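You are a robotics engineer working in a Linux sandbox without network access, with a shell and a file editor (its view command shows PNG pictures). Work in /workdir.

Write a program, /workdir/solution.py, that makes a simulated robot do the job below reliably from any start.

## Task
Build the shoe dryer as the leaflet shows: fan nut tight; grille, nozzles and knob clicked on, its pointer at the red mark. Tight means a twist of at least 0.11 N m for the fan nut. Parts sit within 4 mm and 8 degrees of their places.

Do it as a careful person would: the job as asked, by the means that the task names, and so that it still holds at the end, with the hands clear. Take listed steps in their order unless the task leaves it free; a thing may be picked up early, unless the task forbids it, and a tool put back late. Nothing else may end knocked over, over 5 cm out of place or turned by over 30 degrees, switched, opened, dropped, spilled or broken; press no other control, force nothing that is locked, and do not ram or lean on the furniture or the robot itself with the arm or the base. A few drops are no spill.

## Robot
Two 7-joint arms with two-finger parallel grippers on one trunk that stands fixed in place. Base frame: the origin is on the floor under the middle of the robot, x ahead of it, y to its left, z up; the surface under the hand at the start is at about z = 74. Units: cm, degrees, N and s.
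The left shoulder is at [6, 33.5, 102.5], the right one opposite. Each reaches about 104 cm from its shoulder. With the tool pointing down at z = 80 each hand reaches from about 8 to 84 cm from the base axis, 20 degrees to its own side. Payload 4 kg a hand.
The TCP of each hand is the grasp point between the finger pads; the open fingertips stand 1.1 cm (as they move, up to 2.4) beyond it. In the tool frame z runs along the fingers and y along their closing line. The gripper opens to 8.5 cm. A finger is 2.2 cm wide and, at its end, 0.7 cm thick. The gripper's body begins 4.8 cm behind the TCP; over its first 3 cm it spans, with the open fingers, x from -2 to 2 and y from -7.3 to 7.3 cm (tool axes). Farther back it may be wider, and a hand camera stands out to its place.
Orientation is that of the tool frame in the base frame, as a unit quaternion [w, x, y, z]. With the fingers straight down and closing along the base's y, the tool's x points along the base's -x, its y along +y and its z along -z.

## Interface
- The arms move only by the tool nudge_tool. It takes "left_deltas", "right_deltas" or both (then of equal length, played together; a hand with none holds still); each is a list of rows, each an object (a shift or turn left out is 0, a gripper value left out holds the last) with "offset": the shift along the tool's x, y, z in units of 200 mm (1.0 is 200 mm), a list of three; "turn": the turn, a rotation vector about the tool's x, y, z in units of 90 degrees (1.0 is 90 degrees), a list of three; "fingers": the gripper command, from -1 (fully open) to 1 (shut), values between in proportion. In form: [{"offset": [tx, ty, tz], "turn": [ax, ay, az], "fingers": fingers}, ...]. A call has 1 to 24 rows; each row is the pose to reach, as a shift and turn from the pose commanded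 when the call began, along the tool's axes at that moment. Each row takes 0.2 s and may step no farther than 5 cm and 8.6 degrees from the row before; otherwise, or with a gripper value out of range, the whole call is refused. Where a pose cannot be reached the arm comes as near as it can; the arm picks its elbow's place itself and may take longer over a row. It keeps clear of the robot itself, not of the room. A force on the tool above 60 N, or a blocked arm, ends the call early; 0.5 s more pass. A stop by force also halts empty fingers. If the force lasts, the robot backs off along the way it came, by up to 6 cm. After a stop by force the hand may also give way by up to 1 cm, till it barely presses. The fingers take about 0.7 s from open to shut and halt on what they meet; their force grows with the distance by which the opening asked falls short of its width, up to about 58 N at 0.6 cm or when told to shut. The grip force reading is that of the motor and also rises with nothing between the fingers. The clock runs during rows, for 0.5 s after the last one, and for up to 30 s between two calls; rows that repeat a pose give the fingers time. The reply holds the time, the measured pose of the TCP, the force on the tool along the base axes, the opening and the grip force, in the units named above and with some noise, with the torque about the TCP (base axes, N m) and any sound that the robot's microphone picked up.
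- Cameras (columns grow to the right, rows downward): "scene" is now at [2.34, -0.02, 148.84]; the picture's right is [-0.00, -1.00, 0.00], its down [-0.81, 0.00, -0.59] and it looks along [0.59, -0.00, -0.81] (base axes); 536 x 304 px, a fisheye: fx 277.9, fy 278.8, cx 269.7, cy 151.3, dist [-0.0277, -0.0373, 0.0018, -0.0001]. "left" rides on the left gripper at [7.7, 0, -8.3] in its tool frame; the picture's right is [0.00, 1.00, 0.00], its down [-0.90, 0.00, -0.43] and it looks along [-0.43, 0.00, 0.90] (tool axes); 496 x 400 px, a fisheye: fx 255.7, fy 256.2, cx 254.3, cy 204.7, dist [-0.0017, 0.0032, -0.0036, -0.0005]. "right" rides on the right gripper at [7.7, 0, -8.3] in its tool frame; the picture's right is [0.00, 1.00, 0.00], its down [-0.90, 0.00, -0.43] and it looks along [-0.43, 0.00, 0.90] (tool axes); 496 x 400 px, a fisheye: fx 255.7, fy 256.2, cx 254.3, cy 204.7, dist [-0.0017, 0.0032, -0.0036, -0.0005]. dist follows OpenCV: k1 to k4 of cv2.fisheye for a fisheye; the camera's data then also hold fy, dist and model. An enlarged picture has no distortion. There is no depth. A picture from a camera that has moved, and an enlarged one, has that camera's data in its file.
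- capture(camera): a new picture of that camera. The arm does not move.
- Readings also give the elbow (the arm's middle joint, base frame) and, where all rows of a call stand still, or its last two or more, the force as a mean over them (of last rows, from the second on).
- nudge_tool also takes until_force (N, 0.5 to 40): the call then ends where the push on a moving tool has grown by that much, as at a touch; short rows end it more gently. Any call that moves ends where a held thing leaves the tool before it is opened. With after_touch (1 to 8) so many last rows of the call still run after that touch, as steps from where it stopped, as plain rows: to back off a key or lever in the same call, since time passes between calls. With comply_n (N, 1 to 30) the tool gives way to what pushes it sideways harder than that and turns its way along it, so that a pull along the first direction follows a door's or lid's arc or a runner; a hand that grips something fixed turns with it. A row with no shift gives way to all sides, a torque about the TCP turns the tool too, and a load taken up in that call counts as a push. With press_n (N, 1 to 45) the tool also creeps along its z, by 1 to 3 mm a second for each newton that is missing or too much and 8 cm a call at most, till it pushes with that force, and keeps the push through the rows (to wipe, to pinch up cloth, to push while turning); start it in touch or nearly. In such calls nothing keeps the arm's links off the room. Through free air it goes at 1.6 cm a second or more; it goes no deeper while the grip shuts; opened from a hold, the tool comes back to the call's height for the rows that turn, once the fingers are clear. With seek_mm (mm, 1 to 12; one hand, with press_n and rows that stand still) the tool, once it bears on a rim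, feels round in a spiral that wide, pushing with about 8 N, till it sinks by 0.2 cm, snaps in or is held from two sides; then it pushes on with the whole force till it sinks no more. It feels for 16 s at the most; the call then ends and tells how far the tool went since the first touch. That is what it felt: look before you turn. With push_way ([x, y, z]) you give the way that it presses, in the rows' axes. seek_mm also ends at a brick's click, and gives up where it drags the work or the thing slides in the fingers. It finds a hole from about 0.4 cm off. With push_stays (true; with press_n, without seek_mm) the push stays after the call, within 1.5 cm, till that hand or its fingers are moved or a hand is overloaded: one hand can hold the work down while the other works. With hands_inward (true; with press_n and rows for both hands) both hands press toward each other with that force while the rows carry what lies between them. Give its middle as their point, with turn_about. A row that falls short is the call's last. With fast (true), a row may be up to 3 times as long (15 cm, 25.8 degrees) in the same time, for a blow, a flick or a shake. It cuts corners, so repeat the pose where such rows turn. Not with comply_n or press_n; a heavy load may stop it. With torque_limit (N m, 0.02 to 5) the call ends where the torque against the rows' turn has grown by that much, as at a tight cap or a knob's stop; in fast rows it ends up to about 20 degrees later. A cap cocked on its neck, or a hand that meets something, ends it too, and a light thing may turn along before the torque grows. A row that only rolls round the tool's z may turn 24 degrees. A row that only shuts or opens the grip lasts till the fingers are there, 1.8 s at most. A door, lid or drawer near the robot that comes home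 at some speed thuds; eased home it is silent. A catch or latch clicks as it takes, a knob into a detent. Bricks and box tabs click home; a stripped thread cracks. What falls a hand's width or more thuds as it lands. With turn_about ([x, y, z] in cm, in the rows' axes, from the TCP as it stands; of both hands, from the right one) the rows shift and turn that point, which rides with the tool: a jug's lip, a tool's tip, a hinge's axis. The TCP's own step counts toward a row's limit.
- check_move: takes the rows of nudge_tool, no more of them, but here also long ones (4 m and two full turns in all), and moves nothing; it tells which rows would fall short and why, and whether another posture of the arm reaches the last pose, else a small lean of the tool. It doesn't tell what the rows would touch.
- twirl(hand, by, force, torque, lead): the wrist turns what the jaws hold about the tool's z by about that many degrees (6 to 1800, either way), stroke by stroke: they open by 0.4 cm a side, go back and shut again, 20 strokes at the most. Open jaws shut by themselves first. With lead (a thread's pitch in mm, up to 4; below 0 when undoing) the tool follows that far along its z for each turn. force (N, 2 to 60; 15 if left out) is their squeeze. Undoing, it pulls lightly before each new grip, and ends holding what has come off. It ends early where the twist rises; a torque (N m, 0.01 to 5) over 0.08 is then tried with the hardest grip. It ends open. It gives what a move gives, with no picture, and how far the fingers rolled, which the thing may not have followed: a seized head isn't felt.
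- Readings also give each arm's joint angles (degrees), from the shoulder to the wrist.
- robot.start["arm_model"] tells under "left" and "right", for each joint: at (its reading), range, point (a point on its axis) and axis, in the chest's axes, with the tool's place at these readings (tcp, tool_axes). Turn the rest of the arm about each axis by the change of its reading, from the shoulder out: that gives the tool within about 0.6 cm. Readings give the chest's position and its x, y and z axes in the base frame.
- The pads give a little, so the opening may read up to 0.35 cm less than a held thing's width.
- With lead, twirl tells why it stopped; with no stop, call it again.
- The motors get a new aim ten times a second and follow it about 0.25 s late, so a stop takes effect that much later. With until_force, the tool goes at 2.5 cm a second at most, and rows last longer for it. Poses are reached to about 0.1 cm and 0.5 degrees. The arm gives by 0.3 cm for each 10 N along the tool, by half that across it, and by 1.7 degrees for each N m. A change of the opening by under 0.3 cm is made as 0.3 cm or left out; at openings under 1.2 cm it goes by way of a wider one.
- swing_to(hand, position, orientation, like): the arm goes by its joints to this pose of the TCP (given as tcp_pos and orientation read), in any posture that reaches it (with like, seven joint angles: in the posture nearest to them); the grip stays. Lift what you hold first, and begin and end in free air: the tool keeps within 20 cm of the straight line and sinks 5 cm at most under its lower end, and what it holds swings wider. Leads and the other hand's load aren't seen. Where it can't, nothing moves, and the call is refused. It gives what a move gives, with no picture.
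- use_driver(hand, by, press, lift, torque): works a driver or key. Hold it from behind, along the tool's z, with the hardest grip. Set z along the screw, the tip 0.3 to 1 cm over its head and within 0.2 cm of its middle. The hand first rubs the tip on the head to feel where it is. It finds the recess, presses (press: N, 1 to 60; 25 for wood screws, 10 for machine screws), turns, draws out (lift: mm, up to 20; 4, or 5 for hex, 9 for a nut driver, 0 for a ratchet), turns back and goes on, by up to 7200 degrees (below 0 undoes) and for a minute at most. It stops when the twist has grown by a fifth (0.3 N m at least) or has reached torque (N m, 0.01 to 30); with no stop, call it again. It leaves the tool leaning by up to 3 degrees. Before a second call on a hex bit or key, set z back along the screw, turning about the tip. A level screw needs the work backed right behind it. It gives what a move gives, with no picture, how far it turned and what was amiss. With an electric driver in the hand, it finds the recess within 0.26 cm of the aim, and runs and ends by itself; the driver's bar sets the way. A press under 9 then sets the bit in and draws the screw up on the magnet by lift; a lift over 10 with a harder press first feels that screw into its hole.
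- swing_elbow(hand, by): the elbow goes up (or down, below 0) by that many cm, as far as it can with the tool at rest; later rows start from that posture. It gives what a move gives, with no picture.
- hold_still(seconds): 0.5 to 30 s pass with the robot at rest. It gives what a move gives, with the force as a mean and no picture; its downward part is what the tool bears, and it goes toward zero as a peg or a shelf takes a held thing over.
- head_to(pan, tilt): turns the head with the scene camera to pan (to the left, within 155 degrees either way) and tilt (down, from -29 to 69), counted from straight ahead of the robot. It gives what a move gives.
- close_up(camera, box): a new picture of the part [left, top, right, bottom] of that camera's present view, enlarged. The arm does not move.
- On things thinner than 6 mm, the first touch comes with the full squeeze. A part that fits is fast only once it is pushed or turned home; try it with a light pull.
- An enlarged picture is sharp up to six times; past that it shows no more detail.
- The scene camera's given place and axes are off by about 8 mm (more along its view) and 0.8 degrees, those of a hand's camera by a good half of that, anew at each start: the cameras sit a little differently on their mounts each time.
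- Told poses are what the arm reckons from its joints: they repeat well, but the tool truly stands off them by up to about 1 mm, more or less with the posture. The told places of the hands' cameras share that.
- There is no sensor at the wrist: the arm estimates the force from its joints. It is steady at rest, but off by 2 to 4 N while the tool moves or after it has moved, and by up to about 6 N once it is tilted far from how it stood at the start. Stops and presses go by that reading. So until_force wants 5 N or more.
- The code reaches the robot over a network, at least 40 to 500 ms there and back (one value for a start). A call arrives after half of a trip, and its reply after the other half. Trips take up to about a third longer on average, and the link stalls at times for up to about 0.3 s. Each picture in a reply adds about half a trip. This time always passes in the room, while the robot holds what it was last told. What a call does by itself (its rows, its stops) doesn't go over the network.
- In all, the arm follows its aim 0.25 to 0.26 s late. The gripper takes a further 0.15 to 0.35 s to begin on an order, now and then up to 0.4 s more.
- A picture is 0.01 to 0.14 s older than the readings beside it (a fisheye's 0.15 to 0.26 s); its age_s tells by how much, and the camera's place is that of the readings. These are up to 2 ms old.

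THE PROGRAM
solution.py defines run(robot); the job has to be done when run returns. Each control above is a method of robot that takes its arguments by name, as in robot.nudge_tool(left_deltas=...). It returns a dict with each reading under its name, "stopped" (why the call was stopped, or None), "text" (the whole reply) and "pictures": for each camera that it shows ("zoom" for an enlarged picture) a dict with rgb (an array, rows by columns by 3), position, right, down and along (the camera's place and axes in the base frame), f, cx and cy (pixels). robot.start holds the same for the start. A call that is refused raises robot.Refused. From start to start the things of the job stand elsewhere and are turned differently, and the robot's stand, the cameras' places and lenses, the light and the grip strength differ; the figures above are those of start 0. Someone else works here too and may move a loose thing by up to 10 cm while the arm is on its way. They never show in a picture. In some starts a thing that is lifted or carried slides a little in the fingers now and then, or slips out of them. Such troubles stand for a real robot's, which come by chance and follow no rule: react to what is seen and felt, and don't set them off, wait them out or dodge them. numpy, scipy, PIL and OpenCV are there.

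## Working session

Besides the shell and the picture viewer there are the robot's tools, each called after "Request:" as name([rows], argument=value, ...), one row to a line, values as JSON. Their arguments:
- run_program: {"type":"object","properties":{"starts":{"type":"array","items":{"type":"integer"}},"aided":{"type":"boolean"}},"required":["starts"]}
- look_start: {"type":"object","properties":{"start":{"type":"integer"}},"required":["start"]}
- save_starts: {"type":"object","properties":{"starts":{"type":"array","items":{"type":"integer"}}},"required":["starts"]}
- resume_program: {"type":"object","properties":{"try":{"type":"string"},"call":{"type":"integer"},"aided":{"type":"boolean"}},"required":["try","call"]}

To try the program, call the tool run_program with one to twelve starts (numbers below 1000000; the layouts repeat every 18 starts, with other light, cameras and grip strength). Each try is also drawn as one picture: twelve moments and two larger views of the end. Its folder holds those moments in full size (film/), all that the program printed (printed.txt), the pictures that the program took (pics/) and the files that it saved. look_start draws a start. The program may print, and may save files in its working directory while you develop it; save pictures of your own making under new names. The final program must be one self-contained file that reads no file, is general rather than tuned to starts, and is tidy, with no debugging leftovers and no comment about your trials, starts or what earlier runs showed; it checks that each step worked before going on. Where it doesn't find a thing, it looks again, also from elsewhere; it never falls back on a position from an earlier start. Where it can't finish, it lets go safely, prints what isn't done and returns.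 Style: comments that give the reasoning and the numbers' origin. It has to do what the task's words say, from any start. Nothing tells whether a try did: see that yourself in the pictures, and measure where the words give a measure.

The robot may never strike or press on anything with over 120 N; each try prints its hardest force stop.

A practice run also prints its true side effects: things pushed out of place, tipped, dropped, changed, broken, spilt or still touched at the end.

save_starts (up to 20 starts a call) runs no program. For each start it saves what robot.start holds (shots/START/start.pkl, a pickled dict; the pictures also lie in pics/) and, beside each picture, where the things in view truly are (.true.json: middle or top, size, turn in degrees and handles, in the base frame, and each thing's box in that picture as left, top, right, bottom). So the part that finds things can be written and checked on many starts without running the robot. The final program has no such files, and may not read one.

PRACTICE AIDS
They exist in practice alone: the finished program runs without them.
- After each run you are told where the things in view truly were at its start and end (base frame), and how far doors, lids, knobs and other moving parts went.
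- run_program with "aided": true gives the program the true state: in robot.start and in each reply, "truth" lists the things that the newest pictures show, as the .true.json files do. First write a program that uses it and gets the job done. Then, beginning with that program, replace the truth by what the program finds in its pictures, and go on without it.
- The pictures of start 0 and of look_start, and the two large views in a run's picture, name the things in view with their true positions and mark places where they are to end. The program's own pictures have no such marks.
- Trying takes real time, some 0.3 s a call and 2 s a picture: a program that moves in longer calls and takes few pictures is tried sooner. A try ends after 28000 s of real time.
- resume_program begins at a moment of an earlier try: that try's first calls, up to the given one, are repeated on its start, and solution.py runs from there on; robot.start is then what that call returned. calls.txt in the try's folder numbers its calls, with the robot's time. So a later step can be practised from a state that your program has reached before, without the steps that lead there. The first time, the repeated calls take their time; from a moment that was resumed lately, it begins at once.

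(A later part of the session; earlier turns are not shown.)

```bash
cd /workdir; cat > tools_truth.py <<'E'
import json,pickle,sys,glob
for s in range(18):
    th={}
    for c in ['scene','left','right']:
        for t in json.load(open(f'shots/{s}/pics/000_{c}.true.json'))['things']:
            th[(t['name'],tuple(t['centre']))]=t
    d=pickle.load(open(f'shots/{s}/start.pkl','rb'))
    print('==',s,d['left_tcp_pos'],d['right_tcp_pos'],d['head pan, tilt'],d['chest position'],d['chest axes'][0])
    for k in sorted(th): 
        t=th[k]; print('   ',k[0],k[1],t['size'],t['yaw'],t['tilt'],{a:b for a,b in t.items() if a not in('name','centre','size','yaw','tilt','box')})
E
python3 tools_truth.py
```

```text
== 0 [43.94, 13.58, 105.28] [41.33, -20.15, 108.44] [-0.1, 53.9] [0.03, 0.01, 102.47] [1.0, 0.0, 0.0]
    blue shoe nozzle (57.0, 14.0, 78.0) [5.1, 5.1, 6.2] -90.0 0 {'foot_top_z': [74.9, 81.1]}
    blue shoe nozzle (57.0, 29.0, 78.0) [5.1, 5.1, 6.2] -90.0 0 {'foot_top_z': [74.9, 81.1]}
    dust filter (54.5, -31.0, 75.9) [8.6, 8.6, 2.0] -90.0 0 {'foot_top_z': [74.9, 76.9]}
    fan grille (64.5, -46.7, 76.7) [10.9, 10.9, 3.7] -111.0 0 {'foot_top_z': [74.9, 78.6]}
    fan nut (37.8, -40.0, 75.5) [2.3, 2.3, 1.3] -140.0 0 {'foot_top_z': [74.9, 76.2]}
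    fan wheel (65.2, -33.7, 76.3) [7.6, 7.6, 2.8] -180.0 0 {'foot_top_z': [74.9, 77.7]}
    lint strainer (47.5, 14.0, 75.6) [3.2, 3.2, 1.5] -90.0 0 {'foot_top_z': [74.9, 76.4]}
    lint strainer (47.5, 21.0, 75.6) [3.2, 3.2, 1.5] -90.0 0 {'foot_top_z': [74.9, 76.4]}
    lint strainer (47.5, 28.0, 75.6) [3.2, 3.2, 1.5] -90.0 0 {'foot_top_z': [74.9, 76.4]}
    lint strainer (47.5, 35.0, 75.6) [3.2, 3.2, 1.5] -90.0 0 {'foot_top_z': [74.9, 76.4]}
    long air pipe (67.5, 21.0, 81.9) [4.0, 4.0, 14.0] -90.0 0 {'foot_top_z': [74.9, 88.9]}
    long air pipe (67.5, 35.0, 81.9) [4.0, 4.0, 14.0] -90.0 0 {'foot_top_z': [74.9, 88.9]}
    scent cartridge (41.8, -28.1, 77.4) [5.0, 2.2, 5.0] 73.0 0 {'foot_top_z': [74.9, 79.9]}
    short air pipe (67.5, 14.0, 79.4) [4.0, 4.0, 9.0] -90.0 0 {'foot_top_z': [74.9, 83.9]}
    short air pipe (67.5, 28.0, 79.4) [4.0, 4.0, 9.0] -90.0 0 {'foot_top_z': [74.9, 83.9]}
    timer knob (46.8, -44.6, 75.9) [3.0, 3.0, 2.0] 7.0 0 {'foot_top_z': [74.9, 76.9]}
== 1 [51.36, 28.41, 104.67] [44.06, -13.02, 107.91] [-20.8, 68.8] [0.02, -0.0, 102.48] [1.0, 0.0004, 0.0]
    blue shoe nozzle (47.0, 19.0, 78.0) [5.1, 5.1, 6.2] -90.0 0 {'foot_top_z': [74.9, 81.1]}
    blue shoe nozzle (47.0, 34.0, 78.0) [5.1, 5.1, 6.2] -90.0 0 {'foot_top_z': [74.9, 81.1]}
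    dust filter (44.5, -26.0, 75.9) [8.6, 8.6, 2.0] -90.0 0 {'foot_top_z': [74.9, 76.9]}
    fan grille (55.5, -39.5, 76.7) [10.9, 10.9, 3.7] -90.0 0 {'foot_top_z': [74.9, 78.6]}
    fan nut (30.3, -32.3, 75.5) [2.3, 2.3, 1.3] 167.0 0 {'foot_top_z': [74.9, 76.2]}
    fan wheel (55.8, -27.0, 76.3) [7.6, 7.6, 2.8] -57.0 0 {'foot_top_z': [74.9, 77.7]}
    lint strainer (34.4, 41.4, 75.6) [3.2, 3.2, 1.5] 35.0 0 {'foot_top_z': [74.9, 76.4]}
    lint strainer (37.5, 19.0, 75.6) [3.2, 3.2, 1.5] -90.0 0 {'foot_top_z': [74.9, 76.4]}
    lint strainer (37.5, 26.0, 75.6) [3.2, 3.2, 1.5] -90.0 0 {'foot_top_z': [74.9, 76.4]}
    lint strainer (37.5, 33.0, 75.6) [3.2, 3.2, 1.5] -90.0 0 {'foot_top_z': [74.9, 76.4]}
    long air pipe (57.5, 26.0, 81.9) [4.0, 4.0, 14.0] -90.0 0 {'foot_top_z': [74.9, 88.9]}
    long air pipe (57.5, 40.0, 81.9) [4.0, 4.0, 14.0] -90.0 0 {'foot_top_z': [74.9, 88.9]}
    scent cartridge (36.0, -33.6, 77.4) [5.0, 2.2, 5.0] -111.0 0 {'foot_top_z': [74.9, 79.9]}
    short air pipe (57.5, 19.0, 79.4) [4.0, 4.0, 9.0] -90.0 0 {'foot_top_z': [74.9, 83.9]}
    short air pipe (57.5, 33.0, 79.4) [4.0, 4.0, 9.0] -90.0 0 {'foot_top_z': [74.9, 83.9]}
    timer knob (38.9, -41.5, 75.9) [3.0, 3.0, 2.0] 10.0 0 {'foot_top_z': [74.9, 76.9]}
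== 2 [44.63, 31.08, 108.74] [53.69, -8.64, 101.51] [11.6, 59.7] [-0.01, -0.01, 102.46] [1.0, 0.0, 0.0]
    blue shoe nozzle (47.0, 24.0, 78.0) [5.1, 5.1, 6.2] -90.0 0 {'foot_top_z': [74.9, 81.1]}
    blue shoe nozzle (47.0, 39.0, 78.0) [5.1, 5.1, 6.2] -90.0 0 {'foot_top_z': [74.9, 81.1]}
    dust filter (44.5, -21.0, 75.9) [8.6, 8.6, 2.0] -90.0 0 {'foot_top_z': [74.9, 76.9]}
    fan grille (55.5, -34.5, 76.7) [10.9, 10.9, 3.7] -90.0 0 {'foot_top_z': [74.9, 78.6]}
    fan nut (37.7, -32.1, 75.5) [2.3, 2.3, 1.3] 24.0 0 {'foot_top_z': [74.9, 76.2]}
    fan wheel (55.9, -19.5, 76.3) [7.6, 7.6, 2.8] 153.0 0 {'foot_top_z': [74.9, 77.7]}
    lint strainer (37.5, 24.0, 75.6) [3.2, 3.2, 1.5] -90.0 0 {'foot_top_z': [74.9, 76.4]}
    lint strainer (37.5, 31.0, 75.6) [3.2, 3.2, 1.5] -90.0 0 {'foot_top_z': [74.9, 76.4]}
    lint strainer (37.5, 38.0, 75.6) [3.2, 3.2, 1.5] -90.0 0 {'foot_top_z': [74.9, 76.4]}
    lint strainer (37.5, 45.0, 75.6) [3.2, 3.2, 1.5] -90.0 0 {'foot_top_z': [74.9, 76.4]}
    long air pipe (57.5, 31.0, 81.9) [4.0, 4.0, 14.0] -90.0 0 {'foot_top_z': [74.9, 88.9]}
    long air pipe (57.5, 45.0, 81.9) [4.0, 4.0, 14.0] -90.0 0 {'foot_top_z': [74.9, 88.9]}
    scent cartridge (27.1, -16.9, 77.4) [5.0, 2.2, 5.0] 139.0 0 {'foot_top_z': [74.9, 79.9]}
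    short air pipe (57.5, 24.0, 79.4) [4.0, 4.0, 9.0] -90.0 0 {'foot_top_z': [74.9, 83.9]}
    short air pipe (57.5, 38.0, 79.4) [4.0, 4.0, 9.0] -90.0 0 {'foot_top_z': [74.9, 83.9]}
    timer knob (33.2, -39.8, 75.9) [3.0, 3.0, 2.0] 26.0 0 {'foot_top_z': [74.9, 76.9]}
== 3 [45.51, 29.56, 109.31] [37.42, -3.28, 101.31] [-13.1, 36.3] [0.02, -0.0, 102.49] [1.0, 0.0, 0.0]
    blue shoe nozzle (57.0, 29.0, 78.0) [5.1, 5.1, 6.2] -90.0 0 {'foot_top_z': [74.9, 81.1]}
    blue shoe nozzle (57.0, 44.0, 78.0) [5.1, 5.1, 6.2] -90.0 0 {'foot_top_z': [74.9, 81.1]}
    dust filter (54.5, -16.0, 75.9) [8.6, 8.6, 2.0] -90.0 0 {'foot_top_z': [74.9, 76.9]}
    fan grille (65.5, -29.5, 76.7) [10.9, 10.9, 3.7] -90.0 0 {'foot_top_z': [74.9, 78.6]}
    fan nut (57.2, -25.7, 75.5) [2.3, 2.3, 1.3] -116.0 0 {'foot_top_z': [74.9, 76.2]}
    fan wheel (68.7, -15.5, 76.3) [7.6, 7.6, 2.8] -179.0 0 {'foot_top_z': [74.9, 77.7]}
    lint strainer (47.5, 29.0, 75.6) [3.2, 3.2, 1.5] -90.0 0 {'foot_top_z': [74.9, 76.4]}
    lint strainer (47.5, 36.0, 75.6) [3.2, 3.2, 1.5] -90.0 0 {'foot_top_z': [74.9, 76.4]}
    lint strainer (47.5, 43.0, 75.6) [3.2, 3.2, 1.5] -90.0 0 {'foot_top_z': [74.9, 76.4]}
    lint strainer (47.5, 50.0, 75.6) [3.2, 3.2, 1.5] -90.0 0 {'foot_top_z': [74.9, 76.4]}
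    long air pipe (67.5, 36.0, 81.9) [4.0, 4.0, 14.0] -90.0 0 {'foot_top_z': [74.9, 88.9]}
    long air pipe (67.5, 50.0, 81.9) [4.0, 4.0, 14.0] -90.0 0 {'foot_top_z': [74.9, 88.9]}
    scent cartridge (42.2, -13.0, 77.4) [5.0, 2.2, 5.0] 142.0 0 {'foot_top_z': [74.9, 79.9]}
    short air pipe (67.5, 29.0, 79.4) [4.0, 4.0, 9.0] -90.0 0 {'foot_top_z': [74.9, 83.9]}
    short air pipe (67.5, 43.0, 79.4) [4.0, 4.0, 9.0] -90.0 0 {'foot_top_z': [74.9, 83.9]}
    timer knob (48.7, -33.0, 75.9) [3.0, 3.0, 2.0] 151.0 0 {'foot_top_z': [74.9, 76.9]}
== 4 [46.21, 28.62, 105.1] [51.76, -16.41, 102.3] [-5.9, 37.8] [-0.02, -0.01, 102.49] [1.0, 0.0004, 0.0]
    blue shoe nozzle (57.0, 19.0, 78.0) [5.1, 5.1, 6.2] -90.0 0 {'foot_top_z': [74.9, 81.1]}
    blue shoe nozzle (57.0, 34.0, 78.0) [5.1, 5.1, 6.2] -90.0 0 {'foot_top_z': [74.9, 81.1]}
    dust filter (54.5, -26.0, 75.9) [8.6, 8.6, 2.0] -90.0 0 {'foot_top_z': [74.9, 76.9]}
    fan grille (64.1, -42.8, 76.7) [10.9, 10.9, 3.7] 10.0 0 {'foot_top_z': [74.9, 78.6]}
    fan nut (43.1, -36.6, 75.5) [2.3, 2.3, 1.3] -138.0 0 {'foot_top_z': [74.9, 76.2]}
    fan wheel (66.5, -25.5, 76.3) [7.6, 7.6, 2.8] -90.0 0 {'foot_top_z': [74.9, 77.7]}
    lint strainer (47.4, 41.3, 75.6) [3.2, 3.2, 1.5] -45.0 0 {'foot_top_z': [74.9, 76.4]}
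    lint strainer (47.5, 19.0, 75.6) [3.2, 3.2, 1.5] -90.0 0 {'foot_top_z': [74.9, 76.4]}
    lint strainer (47.5, 26.0, 75.6) [3.2, 3.2, 1.5] -90.0 0 {'foot_top_z': [74.9, 76.4]}
    lint strainer (47.5, 33.0, 75.6) [3.2, 3.2, 1.5] -90.0 0 {'foot_top_z': [74.9, 76.4]}
    long air pipe (67.5, 26.0, 81.9) [4.0, 4.0, 14.0] -90.0 0 {'foot_top_z': [74.9, 88.9]}
    long air pipe (67.5, 40.0, 81.9) [4.0, 4.0, 14.0] -90.0 0 {'foot_top_z': [74.9, 88.9]}
    scent cartridge (41.7, -28.0, 77.4) [5.0, 2.2, 5.0] 66.0 0 {'foot_top_z': [74.9, 79.9]}
    short air pipe (67.5, 19.0, 79.4) [4.0, 4.0, 9.0] -90.0 0 {'foot_top_z': [74.9, 83.9]}
    short air pipe (67.5, 33.0, 79.4) [4.0, 4.0, 9.0] -90.0 0 {'foot_top_z': [74.9, 83.9]}
    timer knob (48.5, -40.8, 75.9) [3.0, 3.0, 2.0] 106.0 0 {'foot_top_z': [74.9, 76.9]}
== 5 [50.87, 35.43, 108.04] [45.19, -8.31, 108.31] [-3.6, 45.8] [0.0, -0.01, 102.48] [1.0, 0.0004, 0.0]
    blue shoe nozzle (47.0, 24.0, 78.0) [5.1, 5.1, 6.2] -90.0 0 {'foot_top_z': [74.9, 81.1]}
    blue shoe nozzle (47.0, 39.0, 78.0) [5.1, 5.1, 6.2] -90.0 0 {'foot_top_z': [74.9, 81.1]}
    dust filter (43.0, -20.4, 75.9) [8.6, 8.6, 2.0] -180.0 0 {'foot_top_z': [74.9, 76.9]}
    fan grille (55.5, -34.5, 76.7) [10.9, 10.9, 3.7] -90.0 0 {'foot_top_z': [74.9, 78.6]}
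    fan nut (46.5, -29.3, 75.5) [2.3, 2.3, 1.3] 164.0 0 {'foot_top_z': [74.9, 76.2]}
    fan wheel (56.5, -20.5, 76.3) [7.6, 7.6, 2.8] -90.0 0 {'foot_top_z': [74.9, 77.7]}
    lint strainer (31.4, 46.1, 75.6) [3.2, 3.2, 1.5] 157.0 0 {'foot_top_z': [74.9, 76.4]}
    lint strainer (37.5, 31.0, 75.6) [3.2, 3.2, 1.5] -90.0 0 {'foot_top_z': [74.9, 76.4]}
    lint strainer (37.5, 38.0, 75.6) [3.2, 3.2, 1.5] -90.0 0 {'foot_top_z': [74.9, 76.4]}
    lint strainer (37.5, 45.0, 75.6) [3.2, 3.2, 1.5] -90.0 0 {'foot_top_z': [74.9, 76.4]}
    long air pipe (57.5, 31.0, 81.9) [4.0, 4.0, 14.0] -90.0 0 {'foot_top_z': [74.9, 88.9]}
    long air pipe (60.2, 46.6, 81.9) [4.0, 4.0, 14.0] -51.0 0 {'foot_top_z': [74.9, 88.9]}
    scent cartridge (32.1, -17.5, 77.4) [5.0, 2.2, 5.0] 36.0 0 {'foot_top_z': [74.9, 79.9]}
    short air pipe (57.5, 24.0, 79.4) [4.0, 4.0, 9.0] -90.0 0 {'foot_top_z': [74.9, 83.9]}
    short air pipe (57.5, 38.0, 79.4) [4.0, 4.0, 9.0] -90.0 0 {'foot_top_z': [74.9, 83.9]}
    timer knob (38.5, -38.1, 75.9) [3.0, 3.0, 2.0] -25.0 0 {'foot_top_z': [74.9, 76.9]}
== 6 [50.39, 33.87, 108.55] [42.98, -16.25, 107.4] [4.9, 53.3] [0.01, -0.0, 102.46] [1.0, 0.0004, 0.0]
    blue shoe nozzle (47.0, 19.0, 78.0) [5.1, 5.1, 6.2] -90.0 0 {'foot_top_z': [74.9, 81.1]}
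    blue shoe nozzle (47.0, 34.0, 78.0) [5.1, 5.1, 6.2] -90.0 0 {'foot_top_z': [74.9, 81.1]}
    dust filter (44.5, -26.0, 75.9) [8.6, 8.6, 2.0] -90.0 0 {'foot_top_z': [74.9, 76.9]}
    fan grille (53.3, -38.2, 76.7) [10.9, 10.9, 3.7] 13.0 0 {'foot_top_z': [74.9, 78.6]}
    fan nut (28.1, -31.2, 75.5) [2.3, 2.3, 1.3] 131.0 0 {'foot_top_z': [74.9, 76.2]}
    fan wheel (57.6, -23.4, 76.3) [7.6, 7.6, 2.8] -173.0 0 {'foot_top_z': [74.9, 77.7]}
    lint strainer (37.5, 19.0, 75.6) [3.2, 3.2, 1.5] -90.0 0 {'foot_top_z': [74.9, 76.4]}
    lint strainer (37.5, 26.0, 75.6) [3.2, 3.2, 1.5] -90.0 0 {'foot_top_z': [74.9, 76.4]}
    lint strainer (37.5, 33.0, 75.6) [3.2, 3.2, 1.5] -90.0 0 {'foot_top_z': [74.9, 76.4]}
    lint strainer (37.5, 40.0, 75.6) [3.2, 3.2, 1.5] -90.0 0 {'foot_top_z': [74.9, 76.4]}
    long air pipe (57.5, 26.0, 81.9) [4.0, 4.0, 14.0] -90.0 0 {'foot_top_z': [74.9, 88.9]}
    long air pipe (57.5, 40.0, 81.9) [4.0, 4.0, 14.0] -90.0 0 {'foot_top_z': [74.9, 88.9]}
    scent cartridge (32.0, -38.1, 77.4) [5.0, 2.2, 5.0] 8.0 0 {'foot_top_z': [74.9, 79.9]}
    short air pipe (57.5, 19.0, 79.4) [4.0, 4.0, 9.0] -90.0 0 {'foot_top_z': [74.9, 83.9]}
    short air pipe (57.5, 33.0, 79.4) [4.0, 4.0, 9.0] -90.0 0 {'foot_top_z': [74.9, 83.9]}
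    timer knob (36.2, -46.6, 75.9) [3.0, 3.0, 2.0] 76.0 0 {'foot_top_z': [74.9, 76.9]}
== 7 [44.67, 10.98, 110.36] [50.19, -20.79, 102.46] [-24.9, 54.7] [-0.02, 0.01, 102.49] [1.0, 0.0004, 0.0]
    blue shoe nozzle (52.0, 9.0, 78.0) [5.1, 5.1, 6.2] -90.0 0 {'foot_top_z': [74.9, 81.1]}
    blue shoe nozzle (52.0, 24.0, 78.0) [5.1, 5.1, 6.2] -90.0 0 {'foot_top_z': [74.9, 81.1]}
    dust filter (34.1, -44.4, 75.9) [8.6, 8.6, 2.0] -78.0 0 {'foot_top_z': [74.9, 76.9]}
    fan grille (60.5, -49.5, 76.7) [10.9, 10.9, 3.7] -90.0 0 {'foot_top_z': [74.9, 78.6]}
    fan nut (47.0, -33.7, 75.5) [2.3, 2.3, 1.3] -144.0 0 {'foot_top_z': [74.9, 76.2]}
    fan wheel (58.2, -35.8, 76.3) [7.6, 7.6, 2.8] -34.0 0 {'foot_top_z': [74.9, 77.7]}
    lint strainer (42.5, 9.0, 75.6) [3.2, 3.2, 1.5] -90.0 0 {'foot_top_z': [74.9, 76.4]}
    lint strainer (42.5, 16.0, 75.6) [3.2, 3.2, 1.5] -90.0 0 {'foot_top_z': [74.9, 76.4]}
    lint strainer (42.5, 23.0, 75.6) [3.2, 3.2, 1.5] -90.0 0 {'foot_top_z': [74.9, 76.4]}
    lint strainer (42.5, 30.0, 75.6) [3.2, 3.2, 1.5] -90.0 0 {'foot_top_z': [74.9, 76.4]}
    long air pipe (62.5, 16.0, 81.9) [4.0, 4.0, 14.0] -90.0 0 {'foot_top_z': [74.9, 88.9]}
    long air pipe (62.5, 30.0, 81.9) [4.0, 4.0, 14.0] -90.0 0 {'foot_top_z': [74.9, 88.9]}
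    scent cartridge (33.3, -32.1, 77.4) [5.0, 2.2, 5.0] 82.0 0 {'foot_top_z': [74.9, 79.9]}
    short air pipe (62.5, 9.0, 79.4) [4.0, 4.0, 9.0] -90.0 0 {'foot_top_z': [74.9, 83.9]}
    short air pipe (62.5, 23.0, 79.4) [4.0, 4.0, 9.0] -90.0 0 {'foot_top_z': [74.9, 83.9]}
    timer knob (42.9, -51.9, 75.9) [3.0, 3.0, 2.0] 39.0 0 {'foot_top_z': [74.9, 76.9]}
== 8 [42.09, 18.41, 108.1] [42.05, -18.76, 108.19] [6.2, 39.6] [0.0, 0.0, 102.48] [1.0, 0.0004, 0.0]
    blue shoe nozzle (52.0, 14.0, 78.0) [5.1, 5.1, 6.2] -90.0 0 {'foot_top_z': [74.9, 81.1]}
    blue shoe nozzle (52.0, 29.0, 78.0) [5.1, 5.1, 6.2] -90.0 0 {'foot_top_z': [74.9, 81.1]}
    dust filter (34.8, -42.7, 75.9) [8.6, 8.6, 2.0] 50.0 0 {'foot_top_z': [74.9, 76.9]}
    fan grille (60.5, -44.5, 76.7) [10.9, 10.9, 3.7] -90.0 0 {'foot_top_z': [74.9, 78.6]}
    fan nut (50.9, -30.1, 75.5) [2.3, 2.3, 1.3] 170.0 0 {'foot_top_z': [74.9, 76.2]}
    fan wheel (61.5, -30.5, 76.3) [7.6, 7.6, 2.8] -90.0 0 {'foot_top_z': [74.9, 77.7]}
    lint strainer (42.5, 14.0, 75.6) [3.2, 3.2, 1.5] -90.0 0 {'foot_top_z': [74.9, 76.4]}
    lint strainer (42.5, 21.0, 75.6) [3.2, 3.2, 1.5] -90.0 0 {'foot_top_z': [74.9, 76.4]}
    lint strainer (42.5, 28.0, 75.6) [3.2, 3.2, 1.5] -90.0 0 {'foot_top_z': [74.9, 76.4]}
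    lint strainer (42.5, 35.0, 75.6) [3.2, 3.2, 1.5] -90.0 0 {'foot_top_z': [74.9, 76.4]}
    long air pipe (62.5, 21.0, 81.9) [4.0, 4.0, 14.0] -90.0 0 {'foot_top_z': [74.9, 88.9]}
    long air pipe (65.9, 35.2, 81.9) [4.0, 4.0, 14.0] 43.0 0 {'foot_top_z': [74.9, 88.9]}
    scent cartridge (46.1, -36.7, 77.4) [5.0, 2.2, 5.0] 54.0 0 {'foot_top_z': [74.9, 79.9]}
    short air pipe (62.5, 14.0, 79.4) [4.0, 4.0, 9.0] -90.0 0 {'foot_top_z': [74.9, 83.9]}
    short air pipe (62.5, 28.0, 79.4) [4.0, 4.0, 9.0] -90.0 0 {'foot_top_z': [74.9, 83.9]}
    timer knob (49.5, -45.7, 75.9) [3.0, 3.0, 2.0] -83.0 0 {'foot_top_z': [74.9, 76.9]}
== 9 [50.36, 20.46, 104.89] [40.77, -21.22, 108.64] [-16.7, 58.1] [0.02, 0.01, 102.48] [1.0, 0.0004, 0.0]
    blue shoe nozzle (52.0, 9.0, 78.0) [5.1, 5.1, 6.2] -90.0 0 {'foot_top_z': [74.9, 81.1]}
    blue shoe nozzle (52.0, 24.0, 78.0) [5.1, 5.1, 6.2] -90.0 0 {'foot_top_z': [74.9, 81.1]}
    dust filter (38.5, -51.7, 75.9) [8.6, 8.6, 2.0] -145.0 0 {'foot_top_z': [74.9, 76.9]}
    fan grille (60.5, -49.5, 76.7) [10.9, 10.9, 3.7] -90.0 0 {'foot_top_z': [74.9, 78.6]}
    fan nut (50.6, -55.3, 75.5) [2.3, 2.3, 1.3] 171.0 0 {'foot_top_z': [74.9, 76.2]}
    fan wheel (32.1, -37.9, 76.3) [7.6, 7.6, 2.8] -24.0 0 {'foot_top_z': [74.9, 77.7]}
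    lint strainer (42.5, 9.0, 75.6) [3.2, 3.2, 1.5] -90.0 0 {'foot_top_z': [74.9, 76.4]}
    lint strainer (42.5, 16.0, 75.6) [3.2, 3.2, 1.5] -90.0 0 {'foot_top_z': [74.9, 76.4]}
    lint strainer (42.5, 23.0, 75.6) [3.2, 3.2, 1.5] -90.0 0 {'foot_top_z': [74.9, 76.4]}
    lint strainer (44.0, 31.6, 75.6) [3.2, 3.2, 1.5] -177.0 0 {'foot_top_z': [74.9, 76.4]}
    long air pipe (62.5, 16.0, 81.9) [4.0, 4.0, 14.0] -90.0 0 {'foot_top_z': [74.9, 88.9]}
    long air pipe (63.2, 32.6, 82.0) [4.0, 4.0, 14.0] -3.0 0 {'foot_top_z': [75.0, 89.0]}
    scent cartridge (56.4, -36.8, 77.4) [5.0, 2.2, 5.0] 53.0 0 {'foot_top_z': [74.9, 79.9]}
    short air pipe (62.5, 9.0, 79.4) [4.0, 4.0, 9.0] -90.0 0 {'foot_top_z': [74.9, 83.9]}
    short air pipe (62.5, 23.0, 79.4) [4.0, 4.0, 9.0] -90.0 0 {'foot_top_z': [74.9, 83.9]}
    timer knob (45.9, -40.4, 75.9) [3.0, 3.0, 2.0] 178.0 0 {'foot_top_z': [74.9, 76.9]}
== 10 [41.24, 20.3, 109.73] [50.65, -19.75, 101.36] [-12.5, 68.8] [0.02, -0.01, 102.46] [1.0, 0.0, 0.0]
    blue shoe nozzle (52.0, 14.0, 78.0) [5.1, 5.1, 6.2] -90.0 0 {'foot_top_z': [74.9, 81.1]}
    blue shoe nozzle (52.0, 29.0, 78.0) [5.1, 5.1, 6.2] -90.0 0 {'foot_top_z': [74.9, 81.1]}
    dust filter (38.5, -45.0, 75.9) [8.6, 8.6, 2.0] -47.0 0 {'foot_top_z': [74.9, 76.9]}
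    fan grille (60.5, -44.5, 76.7) [10.9, 10.9, 3.7] -90.0 0 {'foot_top_z': [74.9, 78.6]}
    fan nut (32.5, -35.9, 75.5) [2.3, 2.3, 1.3] 135.0 0 {'foot_top_z': [74.9, 76.2]}
    fan wheel (61.5, -30.5, 76.3) [7.6, 7.6, 2.8] -90.0 0 {'foot_top_z': [74.9, 77.7]}
    lint strainer (42.5, 14.0, 75.6) [3.2, 3.2, 1.5] -90.0 0 {'foot_top_z': [74.9, 76.4]}
    lint strainer (42.5, 21.0, 75.6) [3.2, 3.2, 1.5] -90.0 0 {'foot_top_z': [74.9, 76.4]}
    lint strainer (42.5, 28.0, 75.6) [3.2, 3.2, 1.5] -90.0 0 {'foot_top_z': [74.9, 76.4]}
    lint strainer (43.3, 37.2, 75.6) [3.2, 3.2, 1.5] -64.0 0 {'foot_top_z': [74.9, 76.4]}
    long air pipe (62.5, 21.0, 81.9) [4.0, 4.0, 14.0] -90.0 0 {'foot_top_z': [74.9, 88.9]}
    long air pipe (67.7, 37.1, 81.9) [4.0, 4.0, 14.0] 81.0 0 {'foot_top_z': [74.9, 88.9]}
    scent cartridge (51.3, -25.7, 77.4) [5.0, 2.2, 5.0] 169.0 0 {'foot_top_z': [74.9, 79.9]}
    short air pipe (62.5, 14.0, 79.4) [4.0, 4.0, 9.0] -90.0 0 {'foot_top_z': [74.9, 83.9]}
    short air pipe (62.5, 28.0, 79.4) [4.0, 4.0, 9.0] -90.0 0 {'foot_top_z': [74.9, 83.9]}
    timer knob (54.2, -31.0, 75.9) [3.0, 3.0, 2.0] 72.0 0 {'foot_top_z': [74.9, 76.9]}
== 11 [49.46, 22.55, 104.32] [42.57, -17.32, 109.1] [3.0, 53.9] [-0.01, -0.01, 102.46] [1.0, 0.0, 0.0]
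    blue shoe nozzle (57.0, 14.0, 78.0) [5.1, 5.1, 6.2] -90.0 0 {'foot_top_z': [74.9, 81.1]}
    blue shoe nozzle (57.0, 29.0, 78.0) [5.1, 5.1, 6.2] -90.0 0 {'foot_top_z': [74.9, 81.1]}
    dust filter (42.7, -47.3, 75.9) [8.6, 8.6, 2.0] -95.0 0 {'foot_top_z': [74.9, 76.9]}
    fan grille (66.6, -41.8, 76.7) [10.9, 10.9, 3.7] -172.0 0 {'foot_top_z': [74.9, 78.6]}
    fan nut (42.7, -33.0, 75.5) [2.3, 2.3, 1.3] -168.0 0 {'foot_top_z': [74.9, 76.2]}
    fan wheel (57.2, -29.2, 76.3) [7.6, 7.6, 2.8] -116.0 0 {'foot_top_z': [74.9, 77.7]}
    lint strainer (47.5, 14.0, 75.6) [3.2, 3.2, 1.5] -90.0 0 {'foot_top_z': [74.9, 76.4]}
    lint strainer (47.5, 21.0, 75.6) [3.2, 3.2, 1.5] -90.0 0 {'foot_top_z': [74.9, 76.4]}
    lint strainer (47.5, 28.0, 75.6) [3.2, 3.2, 1.5] -90.0 0 {'foot_top_z': [74.9, 76.4]}
    lint strainer (47.5, 35.0, 75.6) [3.2, 3.2, 1.5] -90.0 0 {'foot_top_z': [74.9, 76.4]}
    long air pipe (67.5, 21.0, 81.9) [4.0, 4.0, 14.0] -90.0 0 {'foot_top_z': [74.9, 88.9]}
    long air pipe (67.5, 35.0, 81.9) [4.0, 4.0, 14.0] -90.0 0 {'foot_top_z': [74.9, 88.9]}
    scent cartridge (46.0, -40.0, 77.4) [5.0, 2.2, 5.0] 1.0 0 {'foot_top_z': [74.9, 79.9]}
    short air pipe (67.5, 14.0, 79.4) [4.0, 4.0, 9.0] -90.0 0 {'foot_top_z': [74.9, 83.9]}
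    short air pipe (67.5, 28.0, 79.4) [4.0, 4.0, 9.0] -90.0 0 {'foot_top_z': [74.9, 83.9]}
    timer knob (52.8, -39.3, 75.9) [3.0, 3.0, 2.0] 133.0 0 {'foot_top_z': [74.9, 76.9]}
== 12 [41.68, 19.52, 108.76] [44.28, -12.41, 110.93] [6.7, 55.3] [-0.0, 0.0, 102.47] [1.0, 0.0, 0.0]
    blue shoe nozzle (47.0, 19.0, 78.0) [5.1, 5.1, 6.2] -90.0 0 {'foot_top_z': [74.9, 81.1]}
    blue shoe nozzle (47.0, 34.0, 78.0) [5.1, 5.1, 6.2] -90.0 0 {'foot_top_z': [74.9, 81.1]}
    dust filter (27.8, -25.4, 75.9) [8.6, 8.6, 2.0] 54.0 0 {'foot_top_z': [74.9, 76.9]}
    fan grille (55.5, -39.5, 76.7) [10.9, 10.9, 3.7] -90.0 0 {'foot_top_z': [74.9, 78.6]}
    fan nut (37.8, -41.0, 75.5) [2.3, 2.3, 1.3] -145.0 0 {'foot_top_z': [74.9, 76.2]}
    fan wheel (55.3, -26.0, 76.3) [7.6, 7.6, 2.8] 33.0 0 {'foot_top_z': [74.9, 77.7]}
    lint strainer (37.5, 19.0, 75.6) [3.2, 3.2, 1.5] -90.0 0 {'foot_top_z': [74.9, 76.4]}
    lint strainer (37.5, 33.0, 75.6) [3.2, 3.2, 1.5] -90.0 0 {'foot_top_z': [74.9, 76.4]}
    lint strainer (39.8, 42.1, 75.6) [3.2, 3.2, 1.5] -99.0 0 {'foot_top_z': [74.9, 76.4]}
    lint strainer (61.0, 42.5, 75.6) [3.2, 3.2, 1.5] 117.0 0 {'foot_top_z': [74.9, 76.4]}
    long air pipe (54.1, 42.6, 81.9) [4.0, 4.0, 14.0] 58.0 0 {'foot_top_z': [74.9, 88.9]}
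    long air pipe (57.5, 26.0, 81.9) [4.0, 4.0, 14.0] -90.0 0 {'foot_top_z': [74.9, 88.9]}
    scent cartridge (36.0, -34.9, 77.4) [5.0, 2.2, 5.0] 14.0 0 {'foot_top_z': [74.9, 79.9]}
    short air pipe (57.5, 19.0, 79.4) [4.0, 4.0, 9.0] -90.0 0 {'foot_top_z': [74.9, 83.9]}
    short air pipe (57.5, 33.0, 79.4) [4.0, 4.0, 9.0] -90.0 0 {'foot_top_z': [74.9, 83.9]}
    timer knob (46.4, -46.2, 75.9) [3.0, 3.0, 2.0] 174.0 0 {'foot_top_z': [74.9, 76.9]}
== 13 [45.4, 29.9, 103.84] [44.81, -10.33, 110.14] [1.3, 59.9] [-0.0, 0.0, 102.46] [1.0, 0.0004, 0.0]
    blue shoe nozzle (47.0, 24.0, 78.0) [5.1, 5.1, 6.2] -90.0 0 {'foot_top_z': [74.9, 81.1]}
    blue shoe nozzle (47.0, 39.0, 78.0) [5.1, 5.1, 6.2] -90.0 0 {'foot_top_z': [74.9, 81.1]}
    dust filter (28.0, -27.6, 75.9) [8.6, 8.6, 2.0] -114.0 0 {'foot_top_z': [74.9, 76.9]}
    fan grille (54.1, -37.6, 76.7) [10.9, 10.9, 3.7] 68.0 0 {'foot_top_z': [74.9, 78.6]}
    fan nut (37.5, -37.8, 75.5) [2.3, 2.3, 1.3] -80.0 0 {'foot_top_z': [74.9, 76.2]}
    fan wheel (57.0, -19.4, 76.3) [7.6, 7.6, 2.8] 95.0 0 {'foot_top_z': [74.9, 77.7]}
    lint strainer (37.3, 46.9, 75.6) [3.2, 3.2, 1.5] -1.0 0 {'foot_top_z': [74.9, 76.4]}
    lint strainer (37.5, 24.0, 75.6) [3.2, 3.2, 1.5] -90.0 0 {'foot_top_z': [74.9, 76.4]}
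    lint strainer (37.5, 31.0, 75.6) [3.2, 3.2, 1.5] -90.0 0 {'foot_top_z': [74.9, 76.4]}
    lint strainer (37.5, 38.0, 75.6) [3.2, 3.2, 1.5] -90.0 0 {'foot_top_z': [74.9, 76.4]}
    long air pipe (53.6, 46.4, 81.9) [4.0, 4.0, 14.0] 81.0 0 {'foot_top_z': [74.9, 88.9]}
    long air pipe (57.5, 31.0, 81.9) [4.0, 4.0, 14.0] -90.0 0 {'foot_top_z': [74.9, 88.9]}
    scent cartridge (31.1, -16.0, 77.4) [5.0, 2.2, 5.0] -27.0 0 {'foot_top_z': [74.9, 79.9]}
    short air pipe (57.5, 24.0, 79.4) [4.0, 4.0, 9.0] -90.0 0 {'foot_top_z': [74.9, 83.9]}
    short air pipe (67.9, 47.1, 75.8) [4.0, 4.0, 9.0] -87.0 87 {'foot_top_z': [72.7, 78.9]}
    timer knob (37.4, -31.9, 75.9) [3.0, 3.0, 2.0] -82.0 0 {'foot_top_z': [74.9, 76.9]}
== 14 [41.17, 20.47, 111.61] [44.5, -11.63, 103.61] [10.8, 42.7] [-0.01, -0.0, 102.48] [1.0, 0.0, 0.0]
    blue shoe nozzle (47.0, 19.0, 78.0) [5.1, 5.1, 6.2] -90.0 0 {'foot_top_z': [74.9, 81.1]}
    blue shoe nozzle (47.0, 34.0, 78.0) [5.1, 5.1, 6.2] -90.0 0 {'foot_top_z': [74.9, 81.1]}
    dust filter (33.4, -38.9, 75.9) [8.6, 8.6, 2.0] -40.0 0 {'foot_top_z': [74.9, 76.9]}
    fan grille (56.3, -40.2, 76.7) [10.9, 10.9, 3.7] -105.0 0 {'foot_top_z': [74.9, 78.6]}
    fan nut (35.2, -21.0, 75.5) [2.3, 2.3, 1.3] 11.0 0 {'foot_top_z': [74.9, 76.2]}
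    fan wheel (56.5, -25.5, 76.3) [7.6, 7.6, 2.8] -90.0 0 {'foot_top_z': [74.9, 77.7]}
    lint strainer (37.5, 19.0, 75.6) [3.2, 3.2, 1.5] -90.0 0 {'foot_top_z': [74.9, 76.4]}
    lint strainer (37.5, 26.0, 75.6) [3.2, 3.2, 1.5] -90.0 0 {'foot_top_z': [74.9, 76.4]}
    lint strainer (37.5, 33.0, 75.6) [3.2, 3.2, 1.5] -90.0 0 {'foot_top_z': [74.9, 76.4]}
    lint strainer (37.5, 40.0, 75.6) [3.2, 3.2, 1.5] -90.0 0 {'foot_top_z': [74.9, 76.4]}
    long air pipe (57.5, 26.0, 81.9) [4.0, 4.0, 14.0] -90.0 0 {'foot_top_z': [74.9, 88.9]}
    long air pipe (62.6, 42.4, 81.9) [4.0, 4.0, 14.0] 1.0 0 {'foot_top_z': [74.9, 88.9]}
    scent cartridge (48.6, -23.9, 77.4) [5.0, 2.2, 5.0] 130.0 0 {'foot_top_z': [74.9, 79.9]}
    short air pipe (53.9, 42.6, 79.4) [4.0, 4.0, 9.0] -166.0 0 {'foot_top_z': [74.9, 83.9]}
    short air pipe (57.5, 19.0, 79.4) [4.0, 4.0, 9.0] -90.0 0 {'foot_top_z': [74.9, 83.9]}
    timer knob (41.9, -28.0, 75.9) [3.0, 3.0, 2.0] -102.0 0 {'foot_top_z': [74.9, 76.9]}
== 15 [49.08, 23.32, 102.12] [45.09, -9.02, 111.68] [6.1, 43.8] [0.01, 0.0, 102.48] [1.0, 0.0, 0.0]
    blue shoe nozzle (47.0, 19.0, 78.0) [5.1, 5.1, 6.2] -90.0 0 {'foot_top_z': [74.9, 81.1]}
    blue shoe nozzle (47.0, 34.0, 78.0) [5.1, 5.1, 6.2] -90.0 0 {'foot_top_z': [74.9, 81.1]}
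    dust filter (28.4, -34.7, 75.9) [8.6, 8.6, 2.0] 158.0 0 {'foot_top_z': [74.9, 76.9]}
    fan grille (55.5, -39.5, 76.7) [10.9, 10.9, 3.7] -90.0 0 {'foot_top_z': [74.9, 78.6]}
    fan nut (39.5, -22.0, 75.5) [2.3, 2.3, 1.3] -169.0 0 {'foot_top_z': [74.9, 76.2]}
    fan wheel (50.0, -24.0, 76.3) [7.6, 7.6, 2.8] -81.0 0 {'foot_top_z': [74.9, 77.7]}
    lint strainer (37.5, 19.0, 75.6) [3.2, 3.2, 1.5] -90.0 0 {'foot_top_z': [74.9, 76.4]}
    lint strainer (37.5, 26.0, 75.6) [3.2, 3.2, 1.5] -90.0 0 {'foot_top_z': [74.9, 76.4]}
    lint strainer (37.5, 33.0, 75.6) [3.2, 3.2, 1.5] -90.0 0 {'foot_top_z': [74.9, 76.4]}
    lint strainer (37.5, 40.0, 75.6) [3.2, 3.2, 1.5] -90.0 0 {'foot_top_z': [74.9, 76.4]}
    long air pipe (57.5, 26.0, 81.9) [4.0, 4.0, 14.0] -90.0 0 {'foot_top_z': [74.9, 88.9]}
    long air pipe (57.5, 40.0, 81.9) [4.0, 4.0, 14.0] -90.0 0 {'foot_top_z': [74.9, 88.9]}
    scent cartridge (38.7, -36.3, 77.4) [5.0, 2.2, 5.0] -70.0 0 {'foot_top_z': [74.9, 79.9]}
    short air pipe (57.5, 19.0, 79.4) [4.0, 4.0, 9.0] -90.0 0 {'foot_top_z': [74.9, 83.9]}
    short air pipe (57.5, 33.0, 79.4) [4.0, 4.0, 9.0] -90.0 0 {'foot_top_z': [74.9, 83.9]}
    timer knob (39.6, -27.6, 75.9) [3.0, 3.0, 2.0] -73.0 0 {'foot_top_z': [74.9, 76.9]}
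== 16 [52.57, 13.89, 102.41] [42.62, -17.26, 107.46] [-26.4, 68.8] [-0.03, -0.01, 102.47] [1.0, 0.0004, 0.0]
    blue shoe nozzle (52.0, 9.0, 78.0) [5.1, 5.1, 6.2] -90.0 0 {'foot_top_z': [74.9, 81.1]}
    blue shoe nozzle (52.0, 24.0, 78.0) [5.1, 5.1, 6.2] -90.0 0 {'foot_top_z': [74.9, 81.1]}
    dust filter (47.9, -39.6, 75.9) [8.6, 8.6, 2.0] 77.0 0 {'foot_top_z': [74.9, 76.9]}
    fan grille (60.5, -49.5, 76.7) [10.9, 10.9, 3.7] -90.0 0 {'foot_top_z': [74.9, 78.6]}
    fan nut (34.4, -46.8, 75.5) [2.3, 2.3, 1.3] -45.0 0 {'foot_top_z': [74.9, 76.2]}
    fan wheel (61.5, -35.5, 76.3) [7.6, 7.6, 2.8] -90.0 0 {'foot_top_z': [74.9, 77.7]}
    lint strainer (38.1, 31.1, 75.6) [3.2, 3.2, 1.5] -113.0 0 {'foot_top_z': [74.9, 76.4]}
    lint strainer (42.5, 9.0, 75.6) [3.2, 3.2, 1.5] -90.0 0 {'foot_top_z': [74.9, 76.4]}
    lint strainer (42.5, 16.0, 75.6) [3.2, 3.2, 1.5] -90.0 0 {'foot_top_z': [74.9, 76.4]}
    lint strainer (42.5, 23.0, 75.6) [3.2, 3.2, 1.5] -90.0 0 {'foot_top_z': [74.9, 76.4]}
    long air pipe (62.5, 16.0, 81.9) [4.0, 4.0, 14.0] -90.0 0 {'foot_top_z': [74.9, 88.9]}
    long air pipe (62.5, 30.0, 81.9) [4.0, 4.0, 14.0] -90.0 0 {'foot_top_z': [74.9, 88.9]}
    scent cartridge (34.9, -37.8, 77.4) [5.0, 2.2, 5.0] -122.0 0 {'foot_top_z': [74.9, 79.9]}
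    short air pipe (62.5, 9.0, 79.4) [4.0, 4.0, 9.0] -90.0 0 {'foot_top_z': [74.9, 83.9]}
    short air pipe (62.5, 23.0, 79.4) [4.0, 4.0, 9.0] -90.0 0 {'foot_top_z': [74.9, 83.9]}
    timer knob (47.4, -56.4, 75.9) [3.0, 3.0, 2.0] -116.0 0 {'foot_top_z': [74.9, 76.9]}
== 17 [45.81, 29.16, 106.46] [44.05, -13.18, 107.85] [5.5, 56.1] [-0.0, 0.01, 102.47] [1.0, 0.0004, 0.0]
    blue shoe nozzle (52.0, 24.0, 78.0) [5.1, 5.1, 6.2] -90.0 0 {'foot_top_z': [74.9, 81.1]}
    blue shoe nozzle (52.0, 39.0, 78.0) [5.1, 5.1, 6.2] -90.0 0 {'foot_top_z': [74.9, 81.1]}
    dust filter (49.5, -21.0, 75.9) [8.6, 8.6, 2.0] -90.0 0 {'foot_top_z': [74.9, 76.9]}
    fan grille (62.7, -36.5, 76.7) [10.9, 10.9, 3.7] 85.0 0 {'foot_top_z': [74.9, 78.6]}
    fan nut (40.1, -27.4, 75.5) [2.3, 2.3, 1.3] 104.0 0 {'foot_top_z': [74.9, 76.2]}
    fan wheel (61.5, -20.5, 76.3) [7.6, 7.6, 2.8] -90.0 0 {'foot_top_z': [74.9, 77.7]}
    lint strainer (42.5, 24.0, 75.6) [3.2, 3.2, 1.5] -90.0 0 {'foot_top_z': [74.9, 76.4]}
    lint strainer (42.5, 31.0, 75.6) [3.2, 3.2, 1.5] -90.0 0 {'foot_top_z': [74.9, 76.4]}
    lint strainer (42.5, 38.0, 75.6) [3.2, 3.2, 1.5] -90.0 0 {'foot_top_z': [74.9, 76.4]}
    lint strainer (42.5, 45.0, 75.6) [3.2, 3.2, 1.5] -90.0 0 {'foot_top_z': [74.9, 76.4]}
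    long air pipe (62.5, 31.0, 81.9) [4.0, 4.0, 14.0] -90.0 0 {'foot_top_z': [74.9, 88.9]}
    long air pipe (62.5, 45.0, 81.9) [4.0, 4.0, 14.0] -90.0 0 {'foot_top_z': [74.9, 88.9]}
    scent cartridge (44.1, -33.6, 77.4) [5.0, 2.2, 5.0] -64.0 0 {'foot_top_z': [74.9, 79.9]}
    short air pipe (62.5, 24.0, 79.4) [4.0, 4.0, 9.0] -90.0 0 {'foot_top_z': [74.9, 83.9]}
    short air pipe (62.5, 38.0, 79.4) [4.0, 4.0, 9.0] -90.0 0 {'foot_top_z': [74.9, 83.9]}
    timer knob (52.1, -38.6, 75.9) [3.0, 3.0, 2.0] -159.0 0 {'foot_top_z': [74.9, 76.9]}
```

```bash
cd /workdir; python3 -c "
import pickle,numpy as np
from PIL import Image
for g in range(3):
    ims=[]
    for s in range(g*6,g*6+6):
        d=pickle.load(open(f'shots/{s}/start.pkl','rb'))
        ims.append(d['pictures']['scene']['rgb'])
    im=np.vstack([np.hstack(ims[i:i+2]) for i in (0,2,4)])
    Image.fromarray(im).resize((im.shape[1]*3//2,im.shape[0]*3//2),Image.LANCZOS).save(f'pics/m{g}.png')
"
```

```text
(no output)
```

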